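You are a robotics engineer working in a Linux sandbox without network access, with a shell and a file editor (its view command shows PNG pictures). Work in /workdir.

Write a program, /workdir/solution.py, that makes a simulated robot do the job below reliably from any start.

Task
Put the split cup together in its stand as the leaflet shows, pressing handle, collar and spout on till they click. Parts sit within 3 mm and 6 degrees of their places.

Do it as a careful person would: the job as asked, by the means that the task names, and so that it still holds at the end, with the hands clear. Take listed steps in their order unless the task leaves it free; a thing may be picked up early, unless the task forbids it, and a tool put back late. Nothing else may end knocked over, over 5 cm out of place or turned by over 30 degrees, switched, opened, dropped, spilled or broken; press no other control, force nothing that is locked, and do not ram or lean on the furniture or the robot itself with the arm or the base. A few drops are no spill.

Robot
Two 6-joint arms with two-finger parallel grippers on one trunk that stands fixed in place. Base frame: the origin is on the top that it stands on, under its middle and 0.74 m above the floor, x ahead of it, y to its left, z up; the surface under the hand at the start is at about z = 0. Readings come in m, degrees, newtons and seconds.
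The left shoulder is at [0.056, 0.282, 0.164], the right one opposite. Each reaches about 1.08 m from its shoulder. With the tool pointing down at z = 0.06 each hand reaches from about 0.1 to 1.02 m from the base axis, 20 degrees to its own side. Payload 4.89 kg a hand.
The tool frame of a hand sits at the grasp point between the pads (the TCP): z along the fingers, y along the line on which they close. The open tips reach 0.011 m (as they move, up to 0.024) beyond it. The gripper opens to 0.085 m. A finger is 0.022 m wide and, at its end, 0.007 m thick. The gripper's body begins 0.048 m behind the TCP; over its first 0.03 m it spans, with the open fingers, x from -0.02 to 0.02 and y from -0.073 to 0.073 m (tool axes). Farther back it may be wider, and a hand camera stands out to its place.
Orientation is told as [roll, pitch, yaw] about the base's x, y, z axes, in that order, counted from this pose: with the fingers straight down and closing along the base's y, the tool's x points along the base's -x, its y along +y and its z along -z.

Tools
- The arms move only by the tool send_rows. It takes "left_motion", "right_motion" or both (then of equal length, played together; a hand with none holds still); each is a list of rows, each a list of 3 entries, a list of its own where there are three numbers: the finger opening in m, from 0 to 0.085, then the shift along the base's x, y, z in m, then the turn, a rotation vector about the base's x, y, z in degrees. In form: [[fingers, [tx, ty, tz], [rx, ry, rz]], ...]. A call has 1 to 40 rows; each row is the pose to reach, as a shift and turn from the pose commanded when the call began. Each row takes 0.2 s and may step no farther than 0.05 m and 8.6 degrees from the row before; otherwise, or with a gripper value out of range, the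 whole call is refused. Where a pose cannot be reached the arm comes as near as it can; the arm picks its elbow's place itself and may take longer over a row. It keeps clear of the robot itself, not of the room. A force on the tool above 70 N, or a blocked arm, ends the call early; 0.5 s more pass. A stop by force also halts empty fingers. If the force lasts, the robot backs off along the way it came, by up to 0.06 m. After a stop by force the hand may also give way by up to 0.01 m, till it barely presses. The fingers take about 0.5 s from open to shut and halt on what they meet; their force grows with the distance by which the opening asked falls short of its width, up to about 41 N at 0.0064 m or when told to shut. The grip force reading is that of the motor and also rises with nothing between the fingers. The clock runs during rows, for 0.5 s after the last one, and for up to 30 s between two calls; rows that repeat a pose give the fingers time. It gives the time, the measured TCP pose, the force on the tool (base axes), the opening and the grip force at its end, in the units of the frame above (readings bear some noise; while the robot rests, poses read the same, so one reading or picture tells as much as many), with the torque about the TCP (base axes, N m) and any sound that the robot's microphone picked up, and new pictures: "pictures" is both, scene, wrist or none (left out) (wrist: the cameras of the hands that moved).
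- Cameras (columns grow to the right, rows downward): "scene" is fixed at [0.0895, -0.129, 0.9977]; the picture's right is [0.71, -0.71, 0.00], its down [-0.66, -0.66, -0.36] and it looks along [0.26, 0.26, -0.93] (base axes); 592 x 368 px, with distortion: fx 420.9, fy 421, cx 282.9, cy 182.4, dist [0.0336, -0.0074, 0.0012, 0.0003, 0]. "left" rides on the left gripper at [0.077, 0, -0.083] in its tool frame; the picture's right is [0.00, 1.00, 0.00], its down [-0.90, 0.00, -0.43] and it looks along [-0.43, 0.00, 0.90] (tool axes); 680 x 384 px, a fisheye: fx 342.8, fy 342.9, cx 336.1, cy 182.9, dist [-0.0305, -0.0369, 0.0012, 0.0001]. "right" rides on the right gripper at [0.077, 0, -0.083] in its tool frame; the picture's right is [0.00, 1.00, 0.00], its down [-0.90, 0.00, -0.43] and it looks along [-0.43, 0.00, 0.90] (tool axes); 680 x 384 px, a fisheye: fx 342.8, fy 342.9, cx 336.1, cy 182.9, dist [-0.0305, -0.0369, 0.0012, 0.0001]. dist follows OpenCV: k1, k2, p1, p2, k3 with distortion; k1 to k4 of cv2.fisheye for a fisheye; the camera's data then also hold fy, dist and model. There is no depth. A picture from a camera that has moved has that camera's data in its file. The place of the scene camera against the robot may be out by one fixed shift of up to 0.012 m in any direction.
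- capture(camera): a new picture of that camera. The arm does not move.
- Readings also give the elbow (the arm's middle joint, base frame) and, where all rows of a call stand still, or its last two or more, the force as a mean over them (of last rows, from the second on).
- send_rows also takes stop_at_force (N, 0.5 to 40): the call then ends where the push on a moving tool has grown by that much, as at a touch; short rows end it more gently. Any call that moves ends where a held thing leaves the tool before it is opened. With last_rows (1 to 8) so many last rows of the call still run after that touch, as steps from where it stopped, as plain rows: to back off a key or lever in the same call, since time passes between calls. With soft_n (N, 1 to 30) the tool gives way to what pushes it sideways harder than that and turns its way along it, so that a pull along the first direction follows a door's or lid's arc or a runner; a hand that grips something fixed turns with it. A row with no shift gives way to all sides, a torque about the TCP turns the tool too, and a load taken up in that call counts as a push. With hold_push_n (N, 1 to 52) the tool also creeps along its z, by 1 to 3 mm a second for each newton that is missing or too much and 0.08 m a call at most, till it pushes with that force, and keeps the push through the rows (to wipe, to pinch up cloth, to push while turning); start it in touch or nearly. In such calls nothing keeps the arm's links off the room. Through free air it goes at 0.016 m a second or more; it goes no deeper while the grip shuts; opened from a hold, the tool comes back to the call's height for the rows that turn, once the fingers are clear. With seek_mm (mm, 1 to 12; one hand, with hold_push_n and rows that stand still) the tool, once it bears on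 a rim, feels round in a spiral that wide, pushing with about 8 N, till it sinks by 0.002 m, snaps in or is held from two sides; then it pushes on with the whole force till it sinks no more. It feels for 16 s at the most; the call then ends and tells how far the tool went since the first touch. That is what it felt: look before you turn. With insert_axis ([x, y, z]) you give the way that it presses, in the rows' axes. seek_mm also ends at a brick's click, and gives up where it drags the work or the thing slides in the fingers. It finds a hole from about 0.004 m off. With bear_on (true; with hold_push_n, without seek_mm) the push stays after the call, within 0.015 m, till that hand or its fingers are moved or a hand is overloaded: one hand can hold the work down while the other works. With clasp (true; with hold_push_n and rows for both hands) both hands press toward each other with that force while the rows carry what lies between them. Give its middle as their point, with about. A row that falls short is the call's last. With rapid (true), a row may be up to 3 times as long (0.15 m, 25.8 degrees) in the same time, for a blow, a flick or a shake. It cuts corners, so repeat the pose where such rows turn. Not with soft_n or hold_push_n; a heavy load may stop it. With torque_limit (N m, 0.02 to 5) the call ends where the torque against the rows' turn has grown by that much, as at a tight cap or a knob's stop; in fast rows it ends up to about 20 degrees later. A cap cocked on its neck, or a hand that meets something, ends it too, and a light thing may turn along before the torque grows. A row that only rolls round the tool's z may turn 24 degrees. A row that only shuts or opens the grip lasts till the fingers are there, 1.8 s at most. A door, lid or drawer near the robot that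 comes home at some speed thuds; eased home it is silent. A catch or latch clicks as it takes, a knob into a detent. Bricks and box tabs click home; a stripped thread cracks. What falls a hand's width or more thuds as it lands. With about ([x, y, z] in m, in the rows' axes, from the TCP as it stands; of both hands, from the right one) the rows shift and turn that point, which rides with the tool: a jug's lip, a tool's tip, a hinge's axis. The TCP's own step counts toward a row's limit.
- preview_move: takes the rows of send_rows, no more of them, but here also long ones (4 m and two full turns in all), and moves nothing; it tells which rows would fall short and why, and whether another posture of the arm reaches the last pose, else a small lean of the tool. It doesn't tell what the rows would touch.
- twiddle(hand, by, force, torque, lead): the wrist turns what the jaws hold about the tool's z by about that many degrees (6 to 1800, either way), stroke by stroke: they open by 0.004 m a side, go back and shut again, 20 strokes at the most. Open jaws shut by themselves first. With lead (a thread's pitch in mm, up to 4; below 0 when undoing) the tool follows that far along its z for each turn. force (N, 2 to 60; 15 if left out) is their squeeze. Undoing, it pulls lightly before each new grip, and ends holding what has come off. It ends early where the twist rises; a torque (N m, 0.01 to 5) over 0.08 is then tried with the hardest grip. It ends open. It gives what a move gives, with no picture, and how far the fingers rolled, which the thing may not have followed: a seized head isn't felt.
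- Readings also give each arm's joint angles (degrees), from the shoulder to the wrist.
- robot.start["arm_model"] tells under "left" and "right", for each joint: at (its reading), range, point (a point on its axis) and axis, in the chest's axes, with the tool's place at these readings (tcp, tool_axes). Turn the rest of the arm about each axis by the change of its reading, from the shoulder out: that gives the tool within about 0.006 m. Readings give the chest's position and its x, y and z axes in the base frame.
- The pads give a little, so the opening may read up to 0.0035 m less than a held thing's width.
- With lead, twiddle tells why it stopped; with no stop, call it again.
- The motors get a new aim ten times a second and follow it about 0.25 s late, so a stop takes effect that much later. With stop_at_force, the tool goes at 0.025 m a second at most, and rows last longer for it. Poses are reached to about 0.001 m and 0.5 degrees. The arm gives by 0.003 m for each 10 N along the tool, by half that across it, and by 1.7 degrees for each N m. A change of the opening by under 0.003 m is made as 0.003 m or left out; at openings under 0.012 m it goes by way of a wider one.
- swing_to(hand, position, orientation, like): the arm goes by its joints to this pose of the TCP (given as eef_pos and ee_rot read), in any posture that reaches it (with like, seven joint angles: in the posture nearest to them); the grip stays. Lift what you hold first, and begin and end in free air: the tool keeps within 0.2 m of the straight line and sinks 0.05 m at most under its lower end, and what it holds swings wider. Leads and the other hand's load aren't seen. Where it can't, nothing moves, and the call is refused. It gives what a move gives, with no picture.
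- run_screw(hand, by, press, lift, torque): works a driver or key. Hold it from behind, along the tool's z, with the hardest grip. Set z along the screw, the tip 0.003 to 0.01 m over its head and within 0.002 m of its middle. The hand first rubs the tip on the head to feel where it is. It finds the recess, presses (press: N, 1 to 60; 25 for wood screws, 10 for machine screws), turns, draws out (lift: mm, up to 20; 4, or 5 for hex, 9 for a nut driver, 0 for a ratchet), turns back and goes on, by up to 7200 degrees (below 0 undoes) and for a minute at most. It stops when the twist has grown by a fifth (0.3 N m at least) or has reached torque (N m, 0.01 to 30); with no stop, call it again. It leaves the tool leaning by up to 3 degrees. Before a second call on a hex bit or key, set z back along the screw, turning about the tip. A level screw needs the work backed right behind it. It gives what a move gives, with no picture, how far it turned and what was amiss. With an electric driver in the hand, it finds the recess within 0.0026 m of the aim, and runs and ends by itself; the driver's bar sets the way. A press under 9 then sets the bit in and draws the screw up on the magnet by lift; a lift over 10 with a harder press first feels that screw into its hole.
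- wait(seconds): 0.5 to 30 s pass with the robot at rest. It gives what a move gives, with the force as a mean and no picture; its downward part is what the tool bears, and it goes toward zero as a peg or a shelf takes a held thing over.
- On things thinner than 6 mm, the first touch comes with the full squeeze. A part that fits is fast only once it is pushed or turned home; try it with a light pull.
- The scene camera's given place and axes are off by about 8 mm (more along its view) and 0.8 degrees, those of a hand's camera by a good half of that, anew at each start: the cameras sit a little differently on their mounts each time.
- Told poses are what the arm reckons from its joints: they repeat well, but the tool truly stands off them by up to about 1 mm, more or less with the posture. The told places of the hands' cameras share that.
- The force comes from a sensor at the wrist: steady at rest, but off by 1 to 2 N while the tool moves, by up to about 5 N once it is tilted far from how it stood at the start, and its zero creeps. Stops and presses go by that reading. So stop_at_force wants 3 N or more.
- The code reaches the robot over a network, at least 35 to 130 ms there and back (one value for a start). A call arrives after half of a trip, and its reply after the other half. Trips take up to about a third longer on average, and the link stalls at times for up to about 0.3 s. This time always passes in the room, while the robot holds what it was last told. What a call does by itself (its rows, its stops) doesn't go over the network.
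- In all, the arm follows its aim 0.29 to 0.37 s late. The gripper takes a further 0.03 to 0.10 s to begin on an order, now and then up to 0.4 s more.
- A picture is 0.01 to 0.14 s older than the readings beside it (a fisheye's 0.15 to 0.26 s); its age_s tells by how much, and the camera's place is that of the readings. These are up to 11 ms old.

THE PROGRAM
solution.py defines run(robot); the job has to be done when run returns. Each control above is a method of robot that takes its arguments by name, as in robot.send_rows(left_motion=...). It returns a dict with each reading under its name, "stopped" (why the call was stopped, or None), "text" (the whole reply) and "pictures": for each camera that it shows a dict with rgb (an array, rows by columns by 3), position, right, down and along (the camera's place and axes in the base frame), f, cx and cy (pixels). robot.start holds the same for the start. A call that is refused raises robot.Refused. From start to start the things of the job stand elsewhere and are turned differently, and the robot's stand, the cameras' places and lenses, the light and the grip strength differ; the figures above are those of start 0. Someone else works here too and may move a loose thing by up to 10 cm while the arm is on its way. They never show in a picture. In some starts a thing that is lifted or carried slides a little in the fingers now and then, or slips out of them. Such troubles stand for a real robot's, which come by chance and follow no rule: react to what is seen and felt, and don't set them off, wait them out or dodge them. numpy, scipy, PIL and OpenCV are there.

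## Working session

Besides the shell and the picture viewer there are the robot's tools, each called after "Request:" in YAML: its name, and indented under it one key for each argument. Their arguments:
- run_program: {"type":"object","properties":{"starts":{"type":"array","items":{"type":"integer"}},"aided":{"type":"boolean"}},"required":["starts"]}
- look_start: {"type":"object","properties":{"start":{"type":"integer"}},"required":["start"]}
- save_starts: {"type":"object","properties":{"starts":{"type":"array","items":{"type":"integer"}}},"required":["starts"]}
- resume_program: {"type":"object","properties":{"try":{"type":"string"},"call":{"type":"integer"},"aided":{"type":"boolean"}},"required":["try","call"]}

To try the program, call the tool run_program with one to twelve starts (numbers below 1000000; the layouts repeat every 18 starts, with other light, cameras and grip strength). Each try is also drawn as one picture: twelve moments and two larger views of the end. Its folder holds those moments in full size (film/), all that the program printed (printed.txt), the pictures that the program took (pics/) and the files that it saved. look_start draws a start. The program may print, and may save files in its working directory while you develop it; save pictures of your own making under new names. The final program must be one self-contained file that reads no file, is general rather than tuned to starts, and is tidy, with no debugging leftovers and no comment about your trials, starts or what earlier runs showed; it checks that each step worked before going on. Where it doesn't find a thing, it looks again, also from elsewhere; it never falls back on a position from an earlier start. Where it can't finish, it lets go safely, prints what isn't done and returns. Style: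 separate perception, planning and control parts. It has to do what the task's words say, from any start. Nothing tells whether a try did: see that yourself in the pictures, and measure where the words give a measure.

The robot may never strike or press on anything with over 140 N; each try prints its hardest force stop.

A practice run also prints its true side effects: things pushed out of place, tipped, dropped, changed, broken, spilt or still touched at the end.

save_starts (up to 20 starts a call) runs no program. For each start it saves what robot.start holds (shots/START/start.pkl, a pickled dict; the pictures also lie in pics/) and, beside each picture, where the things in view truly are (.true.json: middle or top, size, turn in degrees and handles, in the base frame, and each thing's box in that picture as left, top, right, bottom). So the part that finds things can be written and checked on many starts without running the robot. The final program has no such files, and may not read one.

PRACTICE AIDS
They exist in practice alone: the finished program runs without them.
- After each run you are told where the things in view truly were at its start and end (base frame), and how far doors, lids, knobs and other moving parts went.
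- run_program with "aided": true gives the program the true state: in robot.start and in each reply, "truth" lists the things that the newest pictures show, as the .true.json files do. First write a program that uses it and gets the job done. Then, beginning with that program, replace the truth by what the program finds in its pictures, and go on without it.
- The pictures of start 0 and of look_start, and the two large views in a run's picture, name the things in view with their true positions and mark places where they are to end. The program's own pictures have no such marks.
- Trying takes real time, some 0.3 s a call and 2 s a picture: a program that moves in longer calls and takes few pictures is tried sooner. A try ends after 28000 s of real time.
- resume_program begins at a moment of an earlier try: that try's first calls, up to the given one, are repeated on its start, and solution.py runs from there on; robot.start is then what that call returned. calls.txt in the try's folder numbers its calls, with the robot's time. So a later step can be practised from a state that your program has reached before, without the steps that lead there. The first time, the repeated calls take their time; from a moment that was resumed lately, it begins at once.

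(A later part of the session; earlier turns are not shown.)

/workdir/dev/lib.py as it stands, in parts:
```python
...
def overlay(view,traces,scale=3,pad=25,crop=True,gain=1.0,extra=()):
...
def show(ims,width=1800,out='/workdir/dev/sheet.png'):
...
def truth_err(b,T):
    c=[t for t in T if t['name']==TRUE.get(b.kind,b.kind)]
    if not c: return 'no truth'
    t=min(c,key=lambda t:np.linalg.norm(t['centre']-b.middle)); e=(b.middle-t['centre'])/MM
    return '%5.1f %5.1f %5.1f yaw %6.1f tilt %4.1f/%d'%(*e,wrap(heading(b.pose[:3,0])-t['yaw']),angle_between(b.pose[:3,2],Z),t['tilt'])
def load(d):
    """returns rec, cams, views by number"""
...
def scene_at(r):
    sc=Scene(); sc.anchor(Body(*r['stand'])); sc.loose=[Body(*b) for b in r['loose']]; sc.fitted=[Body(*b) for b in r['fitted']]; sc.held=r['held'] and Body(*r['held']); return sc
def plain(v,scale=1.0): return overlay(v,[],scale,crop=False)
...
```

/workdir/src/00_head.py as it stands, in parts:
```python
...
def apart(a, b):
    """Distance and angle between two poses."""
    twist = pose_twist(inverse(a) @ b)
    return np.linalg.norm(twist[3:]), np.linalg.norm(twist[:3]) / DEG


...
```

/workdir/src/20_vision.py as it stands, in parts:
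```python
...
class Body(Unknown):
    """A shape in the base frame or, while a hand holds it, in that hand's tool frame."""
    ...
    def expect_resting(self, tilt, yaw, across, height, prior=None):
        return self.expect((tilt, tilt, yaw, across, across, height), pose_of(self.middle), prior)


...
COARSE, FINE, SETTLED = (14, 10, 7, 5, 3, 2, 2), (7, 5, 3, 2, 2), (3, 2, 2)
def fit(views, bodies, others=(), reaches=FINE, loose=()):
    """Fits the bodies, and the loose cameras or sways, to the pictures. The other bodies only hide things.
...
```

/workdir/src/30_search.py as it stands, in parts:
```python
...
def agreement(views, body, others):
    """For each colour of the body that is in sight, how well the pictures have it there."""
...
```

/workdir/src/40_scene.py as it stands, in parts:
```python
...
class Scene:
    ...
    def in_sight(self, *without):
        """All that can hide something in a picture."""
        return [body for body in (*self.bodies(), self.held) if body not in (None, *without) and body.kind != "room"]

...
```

```bash
cd /workdir && grep -n -m1 "slipped" runs/014_start42/log.txt; awk 'NR>=88 && NR<=245' runs/014_start42/log.txt | grep -v "^  #.*wait" | cut -c1-230 | head -130
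```

```text
107:MISHAP the part slipped out of the fingers
HELD v[23, 24] True medium divider [-0.6 0.2 82.8] rpy [-179.8    0.   178.7] sup 0.70 ev 155 vs truth [-0.6  0.9  0.8] tilt 1 at [357.6 59.8 109.3] rpy [-0.3  0.2 90.2] mate [344.0 60.4 23.0] rpy [ -0.1   0.  -90.3] 0.59 0.7s
  #98 t=200.0 r n=5 g=0 d=[-0.1  0.2 -3.1] r=0  -> [357.7  59.6 188.5] F [-0.6, 1.0, 0.4] gap 2.6/43.5 
  #99 t=201.1 r n=2 g=0 d=[-0.2  0.2  0. ] r=0  -> [357.6  59.6 188.5] F [-0.6, 0.8, 0.1] gap 2.6/43.0 
  #100 t=202.1 r n=2 g=0 d=[-0.2  0.2  0. ] r=0  -> [356.8  60.3 188.4] F [-0.3, 0.5, 0.3] gap 2.6/43.5 
  #101 t=203.2 r n=2 g=0 d=[ 0.4 -0.3  0. ] r=0  -> [356.8  60.3 188.5] F [-0.3, 0.7, 0.2] gap 2.6/43.5 
  #102 t=204.2 r n=2 g=0 d=[ 0.4 -0.3  0. ] r=0  -> [357.5  59.5 188.6] F [-0.2, 0.6, 0.1] gap 2.6/43.4 
  #103 t=207.1 r n=11 g=0 d=[  0.   0. -10.] r=0 {'stop_at_force': 6} -> [357.   59.4 178.9] F [-0.2, 0.4, 0.5] gap 2.6/43.6 
  #104 t=212.0 r n=21 g=0 d=[  0.    0.  -49.1] r=0 {'stop_at_force': 6} -> [357.3  59.9 129.8] F [-2.4, 0.5, 0.6] gap 2.6/44.0 
LOWER medium divider True height 20.0
  #105 t=213.4 r n=3 g=12 d=[0. 0. 0.] r=0  -> [357.8  59.1 129.9] F [0.0, 0.9, 0.4] gap 11.9/0.0 
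  #106 t=216.1 r n=10 g=12 d=[ 0.1  0.1 50. ] r=0  -> [357.5  59.4 180.4] F [-0.5, 0.9, -0.7] gap 11.9/0.1 
PLACED v[25, 26] True medium divider [357.5 60.5 26.0] rpy [  0.3  -0.4 -90.8] sup 0.44 ev 54 vs truth [ 0.3 -0.2 -1.5] tilt 0
PLAN medium divider 0.0s ('right', 'grasp', '[0.0 0.0 83.3] rpy [180.   0. 180.]', 'w', 3.0, 'lean 2')
  #110 t=221.2 r n=11 g=12 d=[ 111.8 -199.8  -37.5] r=3  -> [ 468.8 -140.6  142.2] F [0.2, 0.6, -0.1] gap 11.9/0.2 
TRACK v27 True medium divider [463.9 -140.3 9.4] rpy [ 2.1  0.1 90.1] sup 0.87 ev 395 vs truth [ 1.2 -0.3 -0.2] tilt 2
  #113 t=224.5 r n=7 g=12 d=[ -1.2   0.3 -21.7] r=0  -> [ 468.1 -140.   120.9] F [-0.4, 1.0, 0.4] gap 11.9/0.0 
  #114 t=227.2 r n=10 g=12 d=[ -1.1  -0.1 -28.1] r=0 {'stop_at_force': 8} -> [ 467.5 -140.3   92.6] F [-0.1, 1.0, 0.3] gap 11.9/0.1 
  #115 t=228.6 r n=3 g=0 d=[0. 0. 0.] r=0  -> [ 467.3 -140.4   92.7] F [-1.9, 0.5, 0.7] gap 2.6/43.7 
  #116 t=231.5 r n=14 g=0 d=[ 0.  0. 45.] r=0 {'stop_at_force': 35} -> [ 466.8 -140.3  137.4] F [-0.1, 0.7, -0.4] gap 0.0/39.2 stopped in row 13 (right hand): the held thing left the tool
MISHAP the part slipped out of the fingers
  #117 t=233.0 r n=3 g=12 d=[0. 0. 0.] r=0  -> [ 466.8 -140.3  137.4] F [0.1, 0.7, -0.5] gap 11.9/0.1 
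  #118 t=236.6 r n=14 g=12 d=[ 27.4  20.2 127.6] r=60  -> [ 494.2 -120.1  264.7] F [0.1, -0.3, -0.2] gap 11.9/0.1 
  #119 t=238.2 r n=3 g=85 d=[0. 0. 0.] r=0  -> [ 494.2 -120.1  264.6] F [0.2, -0.3, -0.1] gap 85.1/0.1 
  #122 t=243.1 r n=15 g=85 d=[-23.  -96.9 -92.8] r=69  -> [ 471.1 -217.1  171.9] F [-0.4, 1.1, 0.0] gap 85.1/0.0 
FIND v[28, 29] 0.2s missing ['medium divider'] {}
FIND v[28, 29] 6.1s missing [] {'tumbled': True}
    medium divider [466.6 -182.6 50.8] rpy [-158.3  -79.    67.9] sup 0.85 ev 161 vs truth [ 0.6 -5.7 -2.8] tilt 5
PLAN medium divider 0.3s ('right', 'grasp', '[44.3 0.0 33.3] rpy [  0.  75. 180.]', 'w', 3.0, 'lean 6')
  #125 t=253.0 r n=7 g=12 d=[  2.   70.8 -33.8] r=8  -> [ 473.1 -146.2  138.4] F [-0.2, 0.2, 0.1] gap 11.9/0.1 
TRACK v30 True medium divider [466.6 -182.0 48.7] rpy [-145.3  -80.6   55.6] sup 0.70 ev 236 vs truth [ 0.2 -4.8 -3.3] tilt 5
  #128 t=256.2 r n=7 g=12 d=[ -0.3  -0.3 -22.6] r=3  -> [ 472.9 -146.2  115.8] F [-0.3, 0.4, 0.2] gap 11.9/0.1 
  #129 t=258.9 r n=10 g=12 d=[ -2.6   3.4 -27.7] r=0 {'stop_at_force': 8} -> [ 470.2 -143.1   88.3] F [-0.8, 0.5, -0.1] gap 11.9/0.0 
  #130 t=260.4 r n=3 g=0 d=[0. 0. 0.] r=0  -> [ 469.6 -143.1   88.2] F [-3.5, 0.4, 0.4] gap 2.6/43.6 
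  #131 t=263.8 r n=14 g=0 d=[ 0.  0. 45.] r=0 {'stop_at_force': 35} -> [ 470.4 -143.1  133.3] F [-0.8, 0.5, -0.1] gap 2.6/42.6 
SEAT 0.0s False
HANDOVER
  #132 t=267.5 r n=15 g=0 d=[-129.1  142.5  178.9] r=52  -> [341.   -0.6 312.2] F [0.4, 1.8, -1.1] gap 2.6/44.1 
  #133 t=271.4 l n=16 g=12 d=[115.4 -35.3  67.8] r=69  -> [331.2 105.8 336.1] F [0.5, -1.2, -0.1] gap 11.9/0.1 
HELD v[31, 32] True medium divider [36.4 -0.8 45.4] rpy [   0.5   79.7 -179.4] sup 0.98 ev 197 vs truth [0.5 3.1 2.1] tilt 49 at [361.2 13.3 259.4] rpy [  28.4  -44.1 -110.4] mate None 1.7s
TRACK v33 True medium divider [360.8 18.4 258.9] rpy [  28.3  -44.2 -110.7] sup 0.97 ev 120 vs truth [0.3 8.2 1.6] tilt 49
  #139 t=277.4 l n=6 g=12 d=[ 4.  -4.7 -7.1] r=5  -> [335.4 100.8 329.7] F [0.6, -1.0, 0.0] gap 11.9/0.0 
  #140 t=280.0 l n=10 g=12 d=[  6.4 -20.7 -17.8] r=0 {'stop_at_force': 8} -> [341.9  80.9 311.6] F [0.6, -0.8, 0.3] gap 11.9/0.1 
  #141 t=281.5 l n=3 g=0 d=[0. 0. 0.] r=0  -> [341.7  80.5 311.4] F [-0.7, -0.2, 0.3] gap 2.6/43.9 
  #142 t=282.9 r n=3 g=12 d=[0. 0. 0.] r=0  -> [341.3  -0.8 312.2] F [0.3, 2.2, -1.0] gap 11.9/0.0 
  #143 t=285.6 r n=10 g=12 d=[-10.4 -39.7  28.6] r=0  -> [330.6 -40.4 341. ] F [-0.1, 2.2, -0.6] gap 11.9/0.0 
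  #144 t=290.7 r n=22 g=12 d=[  89.4 -245.4  -70.8] r=111  -> [ 419.9 -285.8  269.8] F [-0.4, 0.7, -0.2] gap 11.9/0.1 
SEAT 0.0s [331.0 60.5 27.0] rpy [ -0.1   0.  -90.3] lean 0
  #145 t=294.1 l n=13 g=0 d=[ -10.7  -20.1 -113.1] r=52  -> [330.9  60.5 198.2] F [0.1, 0.1, 0.2] gap 2.6/43.5 
WATCH 0.1s 12 [array([  25.09,   20.67,   76.88,   76.86,   70.49, -139.09])]
  #146 t=299.1 r n=21 g=12 d=[ 53.9 200.1   6.9] r=116  -> [474.  -85.2 276.2] F [-0.2, -0.5, -0.2] gap 11.9/0.0 
  #147 t=301.8 r n=10 g=12 d=[ -5.5  93.7 -15.4] r=46  -> [468.2   8.2 261.1] F [0.4, -0.7, 0.1] gap 11.9/0.0 
  #148 t=303.6 r n=3 g=85 d=[0. 0. 0.] r=0  -> [468.1   8.1 261.3] F [0.0, -0.7, 0.0] gap 85.1/0.1 
  #149 t=305.3 l n=5 g=0 d=[ 0.1 -0.  -5.9] r=0  -> [331.5  60.5 194.4] F [-0.4, 2.0, 4.6] gap 2.6/43.8 
HELD v[34, 35] True medium divider [-2.8 0.3 91.2] rpy [ 179.8   -3.6 -179. ] sup 0.47 ev 106 vs truth [ 0.8 -0.9 -1.3] tilt 93 at [331.7 57.4 103.2] rpy [ -0.3   3.5 -91.2] mate [344.5 60.8 23.2] rpy [ -0.1   0.1 -90.7] 0.62 2.3s
  #153 t=310.4 l n=5 g=0 d=[0. 0. 6.] r=0  -> [331.4  60.2 198.7] F [0.1, 0.3, -0.1] gap 2.6/43.6 
  #154 t=312.5 l n=7 g=0 d=[-0.5  9.   0.2] r=4  -> [331.   69.1 198.9] F [0.1, 0.1, 0.3] gap 2.6/44.1 
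HELD v[36, 37] True medium divider [-2.4 1.4 91.1] rpy [ 179.6   -3.9 -176.2] sup 0.50 ev 118 vs truth [ 1.6 -0.9 -0.4] tilt 90 at [332.6 61.5 108.1] rpy [ -0.1   0.7 -93.6] mate [344.5 60.7 23.2] rpy [ -0.1   0.1 -90.6] 0.67 0.6s
  #158 t=316.2 l n=6 g=0 d=[-1.6  0.1  0.3] r=3  -> [329.2  69.4 199.6] F [0.2, 0.2, -0.1] gap 2.6/43.9 
HELD v[38, 39] True medium divider [-2.2 0.8 91.4] rpy [ 179.4   -4.  -175.3] sup 0.52 ev 123 vs truth [ 1.6 -0.2 -0.9] tilt 89 at [330.3 60.9 108.6] rpy [ -0.4   0.  -91.8] mate [344.5 60.7 23.2] rpy [ -0.1   0.1 -90.6] 0.65 0.6s
  #162 t=319.9 l n=6 g=0 d=[ 0.3 -0.   0.4] r=1  -> [329.3  69.4 199.4] F [-0.1, 0.2, 0.1] gap 2.6/43.7 
HELD v[40, 41] True medium divider [-2.3 0.3 92.0] rpy [ 179.3   -3.5 -174.6] sup 0.49 ev 122 vs truth [ 0.6 -0.8 -1.6] tilt 90 at [330.6 61.1 107.9] rpy [ -0.   -0.2 -91.3] mate [344.4 60.8 23.2] rpy [ -0.1   0.1 -90.7] 0.65 0.8s
  #166 t=323.7 l n=6 g=0 d=[ 0.5 -0.6  0.9] r=1  -> [329.9  68.5 200.3] F [-0.1, 0.0, -0.5] gap 2.6/43.3 
  #167 t=325.4 l n=5 g=0 d=[ 0.1  0.1 -2.8] r=0  -> [330.   68.4 197.3] F [-0.4, 0.0, -0.1] gap 2.6/43.8 
  #168 t=326.4 l n=2 g=0 d=[0.4 0.  0. ] r=0  -> [330.9  69.  197.3] F [-0.1, 0.1, -0.1] gap 2.6/43.7 
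  #169 t=327.5 l n=2 g=0 d=[-0.2 -0.4  0. ] r=0  -> [330.   68.7 197.1] F [-0.1, 0.2, -0.4] gap 2.6/43.7 
  #170 t=328.6 l n=2 g=0 d=[ 0.4 -0.2  0. ] r=0  -> [330.   68.7 197.1] F [0.0, 0.3, -0.4] gap 2.6/43.4 
  #171 t=329.6 l n=2 g=0 d=[ 0.4 -0.2  0. ] r=0  -> [331.5  68.1 198. ] F [-0.5, 0.4, -0.2] gap 2.6/43.2 
  #172 t=332.3 l n=11 g=0 d=[  0.   0. -10.] r=0 {'stop_at_force': 6} -> [331.9  67.9 188.9] F [-0.2, 0.2, 0.7] gap 2.6/43.3 stopped in row 11 (left hand): TOUCH
LOWER medium divider False height 70.1
  #173 t=334.4 l n=7 g=0 d=[ 0.   0.  11.9] r=0  -> [331.9  67.8 201. ] F [-0.4, 0.0, -0.3] gap 2.6/43.7 
HELD v[42, 43] True medium divider [-1.5 -1.4 92.3] rpy [ 178.7   -3.9 -174.5] sup 0.45 ev 112 vs truth [-0.2  0.2 -1.6] tilt 90 at [331.2 60.4 108.9] rpy [ -0.9   0.3 -90.9] mate [344.4 61.2 23.2] rpy [ -0.1   0.1 -90.5] 0.63 0.8
  #177 t=338.1 l n=5 g=0 d=[-1.2  0.4 -2.6] r=1  -> [330.2  68.1 198.1] F [0.2, 0.2, -0.3] gap 2.6/44.0 
  #178 t=339.1 l n=2 g=0 d=[ 0.4 -0.   0. ] r=0  -> [330.2  68.2 197.8] F [0.2, 0.3, -0.1] gap 2.6/43.9 
  #179 t=340.2 l n=2 g=0 d=[ 0.4 -0.1  0. ] r=0  -> [331.8  67.8 197.8] F [0.1, 0.2, 0.0] gap 2.6/43.4 
  #180 t=341.2 l n=2 g=0 d=[-0.7  0.2  0. ] r=0  -> [330.6  68.2 198.6] F [0.1, 0.2, -0.5] gap 2.6/43.6 
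  #181 t=344.1 l n=11 g=0 d=[  0.   0. -10.] r=0 {'stop_at_force': 6} -> [330.8  68.3 188.8] F [0.0, 0.2, 1.2] gap 2.6/43.5 
  #182 t=345.3 l n=21 g=0 d=[  0.    0.  -49.5] r=0 {'stop_at_force': 6} -> [331.1  68.3 188.8] F [0.0, 0.1, 1.0] gap 2.6/44.0 stopped in row 3 (left hand): TOUCH
LOWER medium divider False height 69.5
  #183 t=347.4 l n=7 g=0 d=[ 0.   0.  12.5] r=0  -> [331.   68.2 200.7] F [0.0, 0.4, -0.4] gap 2.6/43.5 
HELD v[44, 45] True medium divider [-1.3 -1.9 92.8] rpy [ 178.6   -3.9 -173.7] sup 0.45 ev 114 vs truth [-0.7  0.6 -2.3] tilt 89 at [331.2 60.8 108.2] rpy [ -0.1   0.2 -91.2] mate [344.3 61.2 23.2] rpy [ -0.1   0.1 -90.6] 0.66 0.5
  #187 t=350.7 l n=5 g=0 d=[-0.1  1.6 -2.4] r=1  -> [331.1  69.9 199.2] F [-0.1, 0.1, -0.2] gap 2.6/43.9 
  #188 t=351.8 l n=2 g=0 d=[-0.  -0.2  0. ] r=0  -> [331.1  69.9 199.1] F [-0.1, -0.1, -0.2] gap 2.6/43.5 
  #189 t=352.9 l n=2 g=0 d=[-0.  -0.2  0. ] r=0  -> [330.2  69.1 199.3] F [-0.2, 0.2, -0.3] gap 2.6/43.7 
  #190 t=353.9 l n=2 g=0 d=[0.6 0.4 0. ] r=0  -> [330.8  69.7 199.2] F [-0.2, -0.2, -0.4] gap 2.6/43.8 
  #191 t=356.8 l n=11 g=0 d=[  0.   0. -10.] r=0 {'stop_at_force': 6} -> [331.2  69.5 189.9] F [0.5, -1.3, 2.6] gap 2.6/43.4 
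  #192 t=361.7 l n=21 g=0 d=[  0.    0.  -50.2] r=0 {'stop_at_force': 6} -> [331.   69.5 138.8] F [1.0, -2.0, 1.0] gap 2.6/43.4 
LOWER medium divider True height 19.1
  #193 t=363.1 l n=3 g=12 d=[0. 0. 0.] r=0  -> [331.   69.5 138.8] F [0.2, 0.3, 0.2] gap 11.9/0.0 
  #194 t=365.8 l n=10 g=12 d=[-1.2  3.4 49.9] r=0  -> [330.   73.1 188.3] F [-0.1, 0.2, -0.4] gap 11.9/0.0 
PLACED v[46, 47] False medium divider [332.2 61.9 24.7] rpy [ -1.3   1.1 -87. ] sup 0.19 ev 22 vs truth [-0.9  2.2 -1.8] tilt 90
  #198 t=369.8 l n=6 g=0 d=[  1.5 -11.8 -13.1] r=7  -> [331.4  61.2 175.5] F [-0.2, 0.9, -0.3] gap 0.0/38.7 
  #199 t=371.7 l n=6 g=0 d=[ -0.   0. -15.] r=0  -> [331.5  61.4 160.6] F [0.2, 0.4, 0.0] gap 0.0/39.5 
  #200 t=376.9 l n=23 g=0 d=[ -0.   -0.1 -37.2] r=0 {'stop_at_force': 5} -> [331.8  61.2 124. ] F [-0.2, 0.7, 1.2] gap 0.0/39.5 
  #201 t=379.6 l n=10 g=0 d=[ 0.2 -0.1 50. ] r=0  -> [332.   61.5 172.9] F [0.1, 0.4, -0.6] gap 0.0/39.1 
PLACED v[48, 49] False medium divider [331.5 61.5 24.0] rpy [ -0.5   1.3 -89.5] sup 0.17 ev 17 vs truth [-2.1  1.7 -2.5] tilt 90
  #205 t=383.2 l n=5 g=0 d=[-0.4 -0.1  2.2] r=0  -> [330.9  60.8 175.3] F [0.2, 0.6, -0.5] gap 0.0/39.7 
  #206 t=385.1 l n=6 g=0 d=[  0.2   0.1 -14.9] r=0  -> [331.2  60.8 160.3] F [0.0, 0.5, -0.2] gap 0.0/39.5 
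  #207 t=390.4 l n=23 g=0 d=[  0.1   0.2 -37.1] r=0 {'stop_at_force': 5} -> [331.2  61.  123.7] F [0.4, 0.4, 0.8] gap 0.0/39.5 
  #208 t=393.0 l n=10 g=0 d=[-0.2  0.  50. ] r=0  -> [331.2  61.2 173.9] F [-0.1, 0.4, -0.5] gap 0.0/39.4 
PLACED v[50, 51] False medium divider [331.4 61.6 24.5] rpy [ -0.3   0.4 -90.3] sup 0.12 ev 13 vs truth [-2.4  2.4 -2. ] tilt 90
  #212 t=396.6 l n=5 g=0 d=[ 0.3 -0.   1.9] r=0  -> [331.3  61.3 174.7] F [-0.1, 0.3, -0.4] gap 0.0/39.0 
  #213 t=398.5 l n=6 g=0 d=[  0.   -0.  -14.7] r=0  -> [331.3  61.  160.9] F [0.1, 0.6, 0.1] gap 0.0/39.2 
  #214 t=403.8 l n=23 g=0 d=[  0.    0.1 -37.3] r=0 {'stop_at_force': 5} -> [331.2  61.8 123.8] F [-0.1, 0.1, 2.8] gap 0.0/39.8 
  #215 t=406.4 l n=10 g=0 d=[ 0.2 -0.1 50. ] r=0  -> [332.   61.9 173.2] F [-0.2, 0.5, -0.4] gap 0.0/39.1 
MISHAP the medium divider does not go home
  #216 t=411.4 r n=21 g=85 d=[ -18.1 -222.3   19.1] r=116  -> [ 450.1 -214.4  280.3] F [0.2, 0.4, 0.4] gap 85.1/0.0 
  #217 t=414.0 r n=10 g=85 d=[-30.  -71.5 -10.3] r=46  -> [ 420.1 -285.7  269.9] F [0.2, 0.7, -0.1] gap 85.1/0.1 
  #218 t=417.2 l n=12 g=0 d=[ 22.9 -31.9  97.7] r=45  -> [354.6  29.1 271.1] F [-0.1, 0.3, -0.3] gap 0.0/39.3 
  #219 t=419.1 l n=3 g=85 d=[0. 0. 0.] r=0  -> [354.6  29.1 271. ] F [-0.2, 0.2, -0.1] gap 85.1/0.0 
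  #222 t=424.0 l n=15 g=85 d=[-100.    21.8  -92. ] r=69  -> [254.4  51.6 179.4] F [0.4, 0.8, 0.5] gap 85.1/0.0 
FIND v[52, 53] 0.1s missing ['medium divider'] {}
FIND v[52, 53] 0.1s missing ['medium divider'] {'tumbled': True}
  #225 t=428.5 l n=12 g=85 d=[120.2  33.1  91.9] r=46  -> [375.   84.3 271.1] F [0.4, -1.5, -0.2] gap 85.1/0.0 
  #228 t=434.7 l n=22 g=85 d=[ -1.   37.1 -74.9] r=119  -> [374.1 121.5 196.2] F [0.2, -0.5, 0.0] gap 85.1/0.2 
  #229 t=437.0 l n=8 g=85 d=[ -2.2  11.1 -17.2] r=32  -> [371.4 132.6 178.9] F [0.5, -0.4, 0.0] gap 85.1/0.1 
FIND v[54, 55] 0.1s missing ['medium divider'] {}
FIND v[54, 55] 0.1s missing ['medium divider'] {'tumbled': True}
  #232 t=441.3 l n=11 g=85 d=[  65.5 -101.    92.1] r=40  -> [437.6  31.5 270.8] F [0.3, 1.9, 0.4] gap 85.1/0.1 
  #235 t=447.4 l n=21 g=85 d=[  6.4 -25.9 -52.4] r=114  -> [443.9   6.1 218.3] F [-0.2, 1.4, 0.2] gap 85.1/0.1 
  #236 t=451.7 l n=18 g=85 d=[  4.7 -21.2 -39.5] r=96  -> [448.3 -16.  179.2] F [0.2, 0.9, 0.0] gap 85.1/0.0 
FIND v[56, 57] 0.1s missing ['medium divider'] {}
FIND v[56, 57] 6.2s missing ['medium divider'] {'tumbled': True}
  #239 t=463.0 l n=15 g=85 d=[-313.2  114.2   92. ] r=43  -> [134.9  98.8 270.6] F [0.5, -0.5, 0.0] gap 85.1/0.0 
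  #242 t=469.1 l n=21 g=85 d=[ 33.6 -21.4 -22.2] r=115  -> [168.3  77.5 248.4] F [0.1, 0.0, 0.3] gap 85.1/0.0 
  #243 t=474.0 l n=21 g=85 d=[ 33.5 -25.5 -40.4] r=120  -> [201.8  52.1 208.4] F [0.0, 0.0, 0.0] gap 85.1/0.1 
  #244 t=477.2 l n=13 g=85 d=[ 15.8 -13.7 -29.2] r=64  -> [218.   37.9 179.5] F [0.3, 0.1, 0.0] gap 85.1/0.0 
FIND v[58, 59] 0.1s missing ['medium divider'] {}
FIND v[58, 59] 0.1s missing ['medium divider'] {'tumbled': True}
  #247 t=483.6 l n=21 g=85 d=[129.5 137.7  56.2] r=114  -> [347.7 175.7 235.5] F [0.3, -0.7, 0.0] gap 85.1/0.1 
  #248 t=486.6 l n=12 g=85 d=[30.9 86.9 35.7] r=58  -> [378.4 262.3 271.3] F [0.5, -0.9, -0.3] gap 85.1/0.0 
```

```bash
cd /workdir && cat > dev/m.py <<'E'
exec(open('/workdir/dev/lib.py').read())
ims=[]
for s in (44,45,43,46):
    rec,cams,V=load(f'runs/014_start{s}')
    log=open(f'runs/014_start{s}/log.txt').read()
    bad=[int(x) for x in re.findall(r'TRACK v(\d+) False',log)][:2 if s!=44 else 1]
    for k,r in rec:
        if k=='track' and r['args'][1][1] in bad:
            sc=scene_at(r); v=V[r['args'][1][1]]; kind,pose,_=r['args'][0][1]
            part=min([b for b in sc.loose if b.kind==kind],key=lambda b:apart(b.pose,pose)[0]); others=sc.in_sight(part)
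            t=Body(kind,pose).expect_resting(1.5,2,2.5,1); tr=fit([v],[t],others,FINE)
            print(s,v.name,kind,'sup %.2f ev %d'%(t.support,t.evidence),agreement([v],t,others),truth_err(part,v.truth))
            ims.append(overlay(v,tr,1.3,crop=False))
show(ims,1800)
E
python3 dev/m.py
```

```text
44 v8l cup sup 0.61 ev 206 {np.str_('white'): np.float64(0.49727859359423293)}  -0.2   1.0   0.1 yaw    0.6 tilt  0.3/0
45 v36r short divider sup 0.39 ev 43 {np.str_('orange'): np.float32(0.97394145)}   0.4  -1.8   0.5 yaw  179.8 tilt  2.1/2
45 v61l collar sup 0.03 ev 6 {np.str_('teal'): np.float32(0.17174897)}  63.9 -53.3  -1.0 yaw   87.1 tilt  0.1/0
43 v34r short divider sup 0.38 ev 42 {np.str_('orange'): np.float32(0.9502729)}   3.3  -7.2  -1.8 yaw  178.4 tilt  4.2/2
46 v50l handle sup 0.00 ev 0 {np.str_('teal'): np.float32(0.0)}  36.0 -64.7   5.2 yaw   26.0 tilt 89.2/90
```

View /workdir/dev/sheet.png

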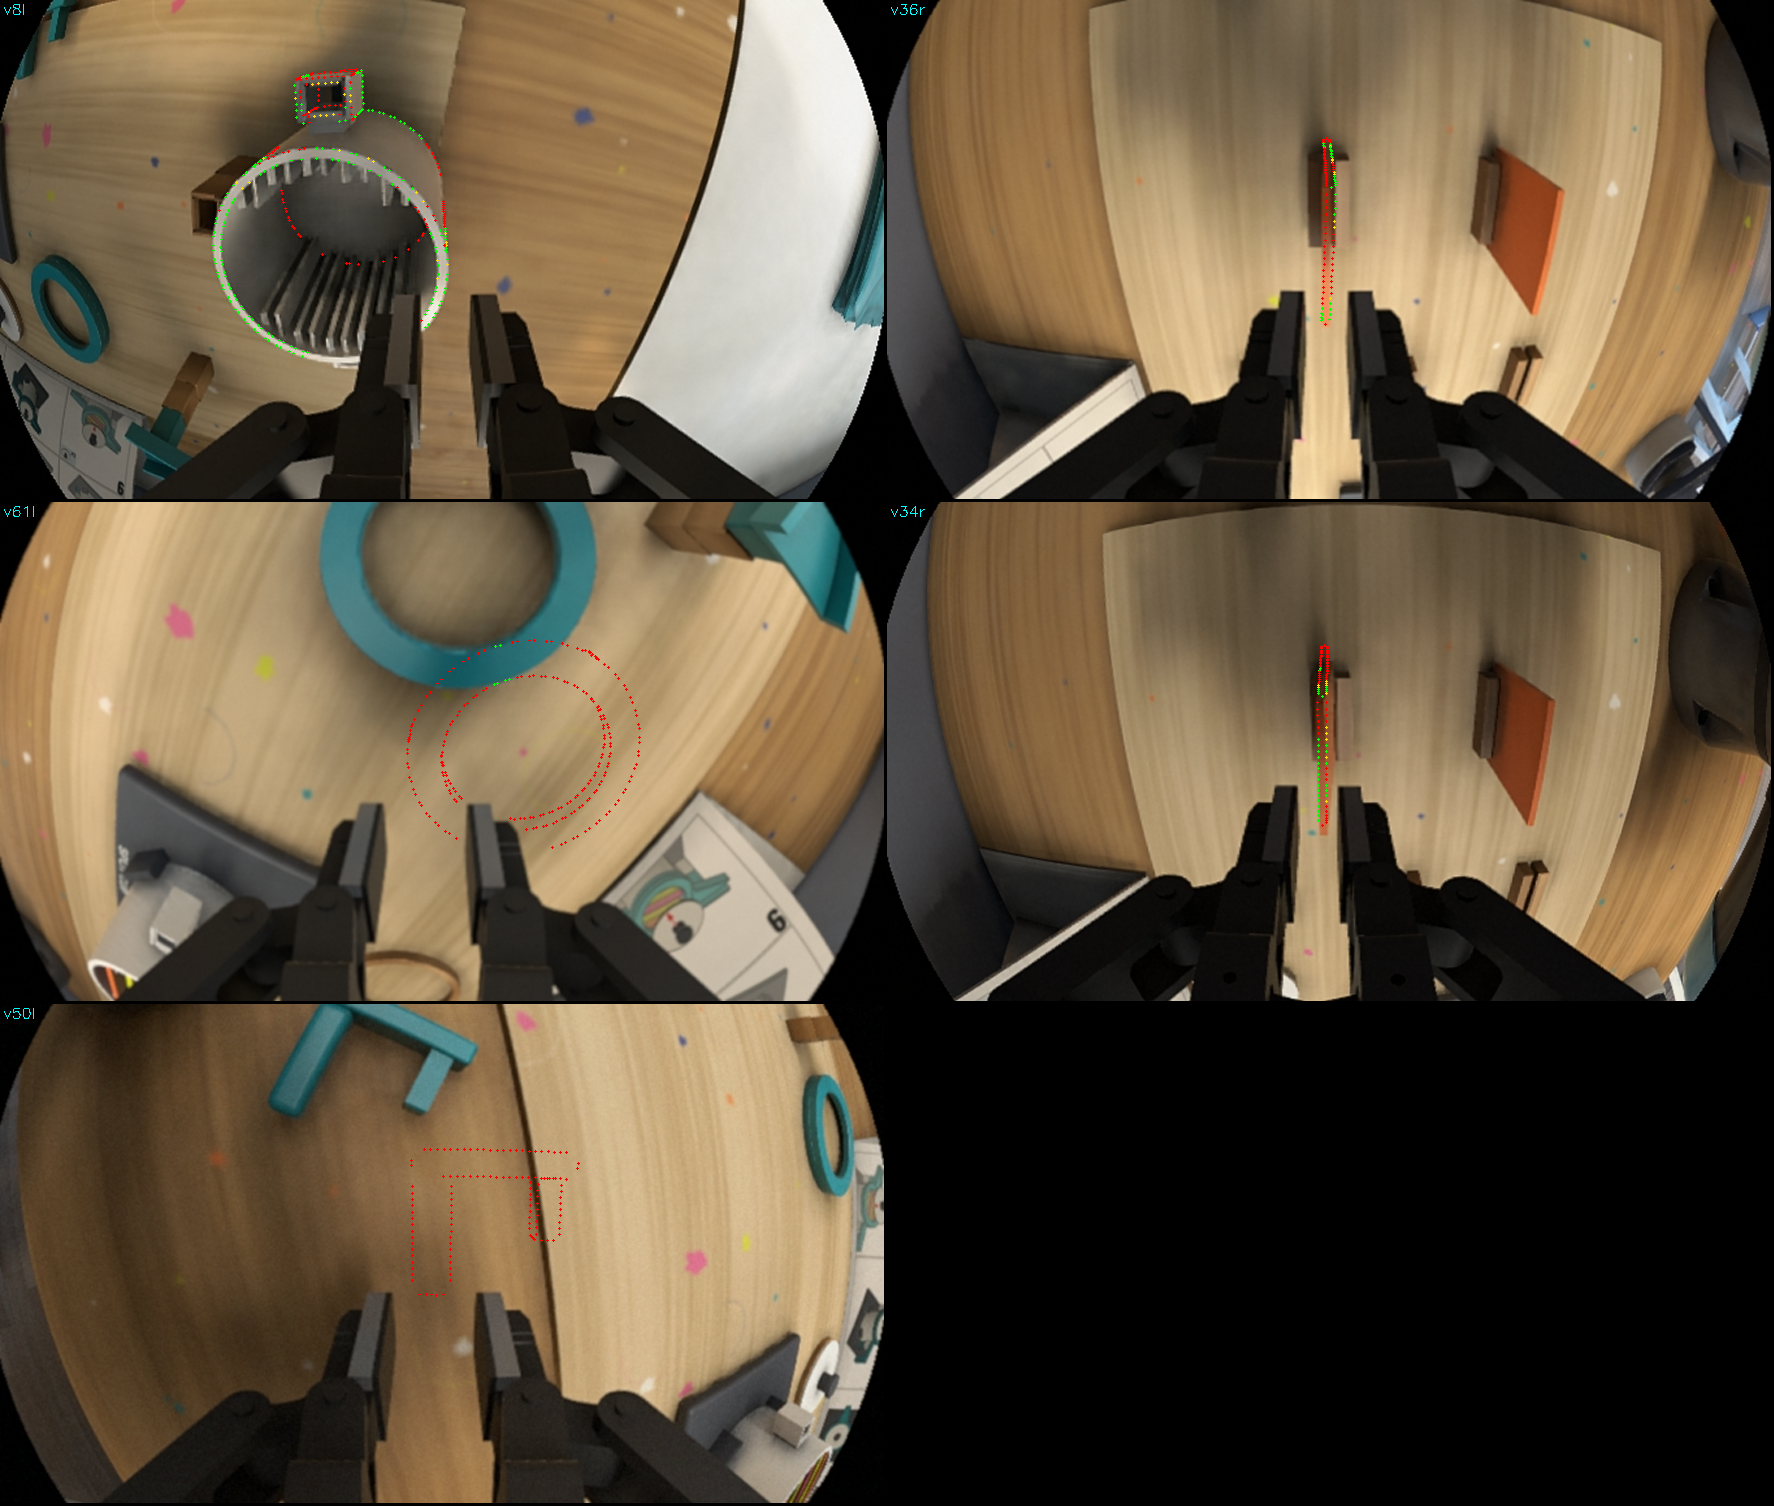

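```bash
cd /workdir && grep -n -A22 -m1 "PLAN handle" runs/014_start38/log.txt | cut -c1-220; echo ....; grep -E "handle" runs/014_start38/log.txt | cut -c1-200 | tail -12; echo; grep -E "handle|MISHAP" runs/014_start43/log.txt | cut -c1-215 | head -60
```

```text
169:PLAN handle 1.1s ('left', 'grasp', '[44.5 20.7 2.6] rpy [180.  75.  90.]', 'w', 14.5, 'lean 14')
170-  #182 t=358.9 l n=15 g=24 d=[  40.5  249.5 -176.8] r=52  -> [259.2 352.6  88.1] F [-0.2, 0.2, 0.2] gap 23.2/0.0 
171-TRACK v42 True handle [213.2 348.7 18.4] rpy [89.7 -0.1 23.1] sup 0.87 ev 362 vs truth [-0.5  0.1  0.4] tilt 90
172-  #185 t=362.3 l n=7 g=24 d=[ -1.2   4.7 -21.6] r=1  -> [257.8 357.1  66. ] F [0.4, -0.3, 0.7] gap 23.2/0.1 
173-  #186 t=364.5 l n=10 g=24 d=[ -2.8   6.6 -27. ] r=0 {'stop_at_force': 8} -> [256.4 361.6  47.4] F [0.3, -0.4, 0.5] gap 23.2/0.0 stopped in row 8 (left hand): TOUCH
174-  #187 t=367.1 l n=10 g=24 d=[  4.8 -11.6  48.4] r=0  -> [260.5 350.2  95.8] F [-0.1, 0.1, -0.3] gap 23.2/0.1 
175-MISHAP the fingers did not get hold of the handle
176-  #188 t=370.5 l n=13 g=24 d=[  4.9  -9.5 176.7] r=46  -> [266.4 340.7 272.4] F [0.2, -0.7, 0.3] gap 23.2/0.1 
177-  #189 t=372.2 l n=3 g=85 d=[0. 0. 0.] r=0  -> [266.4 340.7 272.3] F [-0.1, -0.9, 0.4] gap 85.3/0.0 
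178-  #192 t=378.6 l n=22 g=85 d=[-19.  -68.2 -90.8] r=116  -> [246.9 272.5 181.8] F [0.1, 0.5, 0.4] gap 85.3/0.1 
179-  #193 t=380.1 l n=4 g=85 d=[-2.1 -4.1 -5.1] r=7  -> [244.1 268.6 176.3] F [0.6, 0.1, -0.4] gap 85.3/0.0 
180-FIND v[43, 44] 1.5s missing [] {}
181-    handle [212.4 347.7 17.0] rpy [89.8 -0.  23.3] sup 0.88 ev 168 vs truth [-1.4 -0.8 -1. ] tilt 90
182-FIND v[43, 44] 0.0s missing [] {'tumbled': True}
183-PLAN handle 0.5s ('left', 'grasp', '[44.5 23.6 3.3] rpy [180.  75.  90.]', 'w', 14.5, 'lean 15')
184-  #196 t=388.3 l n=21 g=24 d=[ 13.7  58.1 -23.6] r=116  -> [258.  326.7 153. ] F [0.3, -0.5, 0.3] gap 23.2/0.1 
185-  #197 t=391.4 l n=12 g=24 d=[  1.3  24.  -64. ] r=49  -> [259.4 350.8  89. ] F [0.2, -0.3, 0.5] gap 23.2/0.1 
186-TRACK v45 True handle [213.0 348.4 17.2] rpy [90.2 -0.1 22.9] sup 0.91 ev 271 vs truth [-0.7 -0.3 -0.8] tilt 90
187-  #200 t=395.0 l n=7 g=24 d=[ -1.4   5.1 -21.1] r=1  -> [258.3 355.6  68.3] F [0.4, -0.3, 0.6] gap 23.2/0.1 
188-  #201 t=397.1 l n=10 g=24 d=[ -2.9   6.8 -27.1] r=0 {'stop_at_force': 8} -> [256.  361.1  47.5] F [0.3, -0.7, 1.1] gap 23.2/0.1 stopped in row 8 (left hand): TOUCH
189-  #202 t=399.8 l n=10 g=24 d=[  4.9 -12.1  48.3] r=0  -> [261.  348.9  95.6] F [0.3, -0.1, -0.2] gap 23.2/0.1 
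190-MISHAP the fingers did not get hold of the handle
191-  #203 t=403.2 l n=13 g=24 d=[  4.7  -8.8 176.8] r=46  -> [265.5 339.8 272.2] F [-0.1, -0.6, 0.4] gap 23.2/0.2 
....
MISHAP the fingers did not get hold of the handle
    handle [212.5 348.1 16.7] rpy [90.1 -0.1 23.3] sup 0.93 ev 154 vs truth [-1.2 -0.4 -1.3] tilt 90
PLAN handle 0.4s ('left', 'grasp', '[44.5 20.7 -4.4] rpy [180.  75.  90.]', 'w', 14.5, 'lean 15')
TRACK v48 True handle [213.2 348.4 17.7] rpy [90.6  0.2 23.1] sup 0.91 ev 268 vs truth [-0.6 -0.2 -0.5] tilt 90
HELD v[49, 50] True handle [-9.9 -44.3 17.8] rpy [-106.1    0.    89. ] sup 0.85 ev 95 vs truth [-0.3  1.   0.4] tilt 41 at [360.0 0.4 261.0] rpy [ 36.2 -19.2   0.8] mate None 0.9s
TRACK v51 True handle [359.6 0.3 261.0] rpy [ 36.2 -18.7   1.2] sup 1.00 ev 77 vs truth [-0.5  1.1  0.3] tilt 41
HELD v[52, 53] True handle [-26.7 0.5 48.9] rpy [179.    1.9  -0. ] sup 0.65 ev 100 vs truth [-0.2  0.1 -0.4] tilt 1 at [342.8 -45.6 87.8] rpy [ -0.8  -1.7 -90.2] mate [341.9 10.6 23.3] rpy [ -0.1   0
HELD v[54, 55] True handle [-26.5 0.3 48.4] rpy [178.8   1.3  -0.1] sup 0.70 ev 107 vs truth [-0.8  0.3 -0.2] tilt 1 at [342.3 -45.1 89.9] rpy [ -0.1   0.7 -90.1] mate [341.8 10.4 23.2] rpy [ -0.1   0
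LOWER handle False height 21.0
HELD v[56, 57] True handle [-26.8 0.4 48.5] rpy [178.7   1.7  -0.2] sup 0.64 ev 97 vs truth [-0.9  0.3 -0. ] tilt 1 at [342.0 -45.3 88.7] rpy [ -0.4  -0.4 -90. ] mate [342.1 10.6 23.2] rpy [ -0.1   0.
LOWER handle True height 1.6
PLACED v[58, 59] True handle [342.1 -45.7 58.5] rpy [ -0.4  -0.2 -91.1] sup 0.80 ev 128 vs truth [-0.3 -0.2 -0.3] tilt 0

    handle [304.0 203.5 16.6] rpy [ 90.1  -0.1 161.4] sup 0.90 ev 482 vs truth [ 0.5  0.9 -1.3] tilt 90
MISHAP the short divider is no longer where it was
PLAN handle 2.7s ('left', 'grasp', '[44.5 18.5 -3.0] rpy [ 90. -90.   0.]', 'w', 14.5, 'lean 0')
TRACK v57 True handle [304.5 202.8 17.3] rpy [ 90.1  -0.5 161.1] sup 0.88 ev 416 vs truth [ 1.1  0.2 -0.6] tilt 90
HELD v[58, 59] True handle [3.3 45.6 18.1] rpy [-90.7  -0.2 -90.1] sup 0.90 ev 167 vs truth [-2.1 -0.6  1. ] tilt 48 at [359.2 -0.3 259.9] rpy [ 44.4 -20.   -0.1] mate None 1.1s
TRACK v60 True handle [361.8 1.4 259.0] rpy [ 44.3 -19.7   0.2] sup 1.00 ev 73 vs truth [0.7 1.1 0.1] tilt 48
HELD v[61, 62] True handle [-26.3 -0.7 48.1] rpy [-179.6    0.6   -0.1] sup 0.78 ev 116 vs truth [ 1.  -0.4 -1. ] tilt 0 at [294.1 -96.9 87.6] rpy [  0.4  -0.6 -90.1] mate [294.8 -39.8 22.8] rpy [ -0.1  -0.  -90.7] 
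HELD v[63, 64] True handle [-26.4 -0.5 48.3] rpy [-179.7    0.7   -0.2] sup 0.77 ev 114 vs truth [ 0.2 -0.5 -1.1] tilt 0 at [294.3 -96.0 88.7] rpy [ -0.2  -0.3 -90.5] mate [294.9 -39.7 22.8] rpy [ -0.1  -0.  -90.7] 
LOWER handle False height 21.3
HELD v[65, 66] True handle [-26.4 -0.2 48.4] rpy [-179.8    0.6   -0.3] sup 0.79 ev 116 vs truth [ 0.4 -1.1 -1.5] tilt 0 at [294.6 -95.6 88.2] rpy [ -0.3  -0.2 -90.4] mate [294.9 -39.7 22.8] rpy [ -0.1  -0.  -90.7] 
LOWER handle False height 21.6
HELD v[67, 68] True handle [-26.4 -0.6 48.2] rpy [-179.8    0.5   -0.2] sup 0.81 ev 121 vs truth [ 0.4 -1.2 -0.9] tilt 0 at [294.8 -96.7 89.1] rpy [ -0.    0.3 -91. ] mate [294.9 -39.7 22.8] rpy [ -0.1  -0.  -90.6] 
LOWER handle False height 21.4
HELD v[69, 70] True handle [-26.3 -0.4 48.0] rpy [-179.9    0.5   -0.3] sup 0.79 ev 111 vs truth [ 0.8 -0.6 -1.4] tilt 0 at [293.9 -95.1 88.4] rpy [ -0.4  -0.1 -90.4] mate [295.0 -39.7 22.8] rpy [ -0.1  -0.  -90.7] 
LOWER handle False height 22.0
HELD v[71, 72] True handle [-26.3 -0.5 48.1] rpy [-179.7    0.4   -0.2] sup 0.79 ev 115 vs truth [ 1.1 -0.6 -1.1] tilt 0 at [295.2 -95.1 88.8] rpy [ -0.2  -0.  -90.5] mate [295.0 -39.8 22.7] rpy [ -0.1  -0.  -90.7] 
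LOWER handle False height 21.4
HELD v[73, 74] True handle [-26.4 -0.3 48.3] rpy [-179.7    0.6   -0.4] sup 0.81 ev 116 vs truth [ 0.4 -0.8 -0.5] tilt 0 at [292.7 -95.3 88.5] rpy [  0.1   0.2 -90.8] mate [294.9 -39.7 22.7] rpy [ -0.1   0.  -90.6] 
HELD v[75, 76] True handle [-26.3 -0.4 48.2] rpy [-179.8    0.6   -0.3] sup 0.80 ev 119 vs truth [ 0.2 -0.6 -0.8] tilt 0 at [294.5 -96.1 89.0] rpy [ -0.3  -0.2 -90.9] mate [295.1 -39.6 22.7] rpy [ -0.1  -0.  -90.6] 
LOWER handle False height 22.0
HELD v[77, 78] True handle [-26.3 -0.3 48.1] rpy [-179.8    0.6   -0.3] sup 0.80 ev 117 vs truth [ 0.1 -1.3 -1.1] tilt 0 at [295.3 -96.8 88.6] rpy [ -0.3  -0.2 -90.4] mate [295.0 -39.7 22.7] rpy [ -0.1  -0.  -90.7] 
LOWER handle False height 21.6
HELD v[79, 80] True handle [-26.3 -0.5 48.0] rpy [-179.7    0.4   -0.3] sup 0.79 ev 115 vs truth [ 0.8 -1.1 -1.2] tilt 0 at [293.2 -94.5 88.8] rpy [  0.1   0.4 -90.9] mate [295.0 -39.6 22.8] rpy [ -0.1  -0.  -90.5] 
HELD v[81, 82] True handle [-26.3 -0.4 48.0] rpy [-179.8    0.5   -0.1] sup 0.79 ev 115 vs truth [ 0.7 -1.  -0.8] tilt 0 at [293.9 -95.5 88.9] rpy [  0.1  -0.4 -90.6] mate [295.0 -39.7 22.7] rpy [ -0.1   0.  -90.6] 
LOWER handle False height 22.0
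HELD v[83, 84] True handle [-26.3 -0.4 48.2] rpy [-179.7    0.5   -0.3] sup 0.79 ev 115 vs truth [ 0.5 -1.1 -1.3] tilt 0 at [295.6 -94.6 88.5] rpy [ -0.2  -0.1 -90.4] mate [295.1 -39.7 22.8] rpy [ -0.1  -0.  -90.6] 
LOWER handle False height 20.7
MISHAP the handle does not go in
HELD v[85, 86] True handle [-26.5 -0.2 48.3] rpy [-179.9    0.6   -0.3] sup 0.79 ev 116 vs truth [ 0.6 -1.  -1. ] tilt 0 at [294.8 -95.5 88.8] rpy [ -0.2   0.  -90.5] mate [295.0 -39.6 22.7] rpy [ -0.1   0.  -90.6] 
LOWER handle False height 21.1
HELD v[87, 88] True handle [-26.4 -0.3 48.3] rpy [-179.8    0.6   -0.3] sup 0.80 ev 118 vs truth [ 0.1 -0.4 -1.6] tilt 0 at [294.2 -95.9 88.2] rpy [ -0.1  -0.  -90.5] mate [295.1 -39.6 22.7] rpy [ -0.1  -0.  -90.5] 
LOWER handle False height 20.3
HELD v[89, 90] True handle [-26.3 -0.2 48.1] rpy [-179.8    0.6   -0.2] sup 0.79 ev 116 vs truth [ 0.8 -0.8 -1.4] tilt 0 at [294.0 -96.3 88.5] rpy [ -0.1  -0.  -90.5] mate [295.1 -39.7 22.7] rpy [ -0.1   0.  -90.5] 
LOWER handle False height 21.4
HELD v[91, 92] True handle [-26.3 -0.3 48.0] rpy [-179.8    0.4   -0.3] sup 0.80 ev 117 vs truth [ 0.4 -0.9 -1.1] tilt 0 at [294.6 -95.4 88.8] rpy [ -0.1   0.2 -90.5] mate [295.0 -39.7 22.7] rpy [ -0.1   0.  -90.5] 
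LOWER handle False height 21.6
HELD v[93, 94] True handle [-26.3 -0.5 48.3] rpy [-179.8    0.6   -0.2] sup 0.79 ev 115 vs truth [ 0.8 -0.8 -0.7] tilt 0 at [295.0 -95.3 88.2] rpy [ -0.1   0.  -90.6] mate [295.0 -39.7 22.7] rpy [ -0.1   0.  -90.4] 
LOWER handle False height 21.2
HELD v[95, 96] True handle [-26.3 0.1 48.0] rpy [-179.9    0.5   -0.5] sup 0.79 ev 112 vs truth [ 0.1 -1.  -1.3] tilt 0 at [293.2 -95.5 88.6] rpy [ -0.2   0.1 -90.3] mate [295.0 -39.7 22.7] rpy [ -0.1  -0.  -90.5] 0
LOWER handle False height 22.3
HELD v[97, 98] True handle [-26.5 -0.3 47.9] rpy [-179.8    0.4   -0.4] sup 0.80 ev 118 vs truth [ 0.8 -1.  -0.6] tilt 0 at [296.0 -96.5 88.2] rpy [  0.2  -0.1 -90.4] mate [295.0 -39.7 22.7] rpy [ -0.1   0.  -90.4] 
HELD v[99, 100] True handle [-26.3 -0.4 48.2] rpy [-179.9    0.6   -0.2] sup 0.80 ev 119 vs truth [ 0.8 -1.1 -1.1] tilt 0 at [295.0 -95.7 88.7] rpy [ -0.3  -0.  -90.6] mate [295.1 -39.7 22.8] rpy [ -0.1  -0.  -90.4]
LOWER handle False height 20.8
HELD v[101, 102] True handle [-26.3 -0.8 48.0] rpy [-179.8    0.4   -0.1] sup 0.82 ev 119 vs truth [ 0.1 -1.2 -0.7] tilt 1 at [293.4 -95.7 89.2] rpy [ -0.2   0.2 -90.7] mate [295.0 -39.7 22.7] rpy [ -0.1   0.  -90.4
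LOWER handle False height 22.5
HELD v[103, 104] True handle [-26.5 -0.4 48.1] rpy [-179.9    0.4   -0.2] sup 0.79 ev 113 vs truth [ 0.6 -0.5 -0.5] tilt 1 at [295.6 -94.0 88.4] rpy [ -0.3   0.1 -90.1] mate [295.1 -39.6 22.7] rpy [ -0.1   0.  -90.5
HELD v[105, 106] True handle [-26.6 -0.2 47.9] rpy [-179.8    0.3   -0.3] sup 0.83 ev 121 vs truth [ 0.7 -0.9 -0.8] tilt 0 at [294.9 -95.4 89.0] rpy [  0.2  -0.1 -90.5] mate [295.0 -39.7 22.7] rpy [ -0.1   0.  -90.5
LOWER handle True height 0.5
PLACED v[107, 108] True handle [293.5 -96.4 57.7] rpy [ -0.5  -0.5 -89.9] sup 0.81 ev 128 vs truth [ 0.6 -0.8 -1. ] tilt 0
```

```bash
cd /workdir && cat > dev/m.py <<'E'
exec(open('/workdir/dev/lib.py').read())
rec,cams,V=load('runs/014_start42')
ims=[plain(V[n],1.3) for n in (28,29,31,32)]
show(ims,1800)
E
python3 dev/m.py
```

```text
(no output)
```

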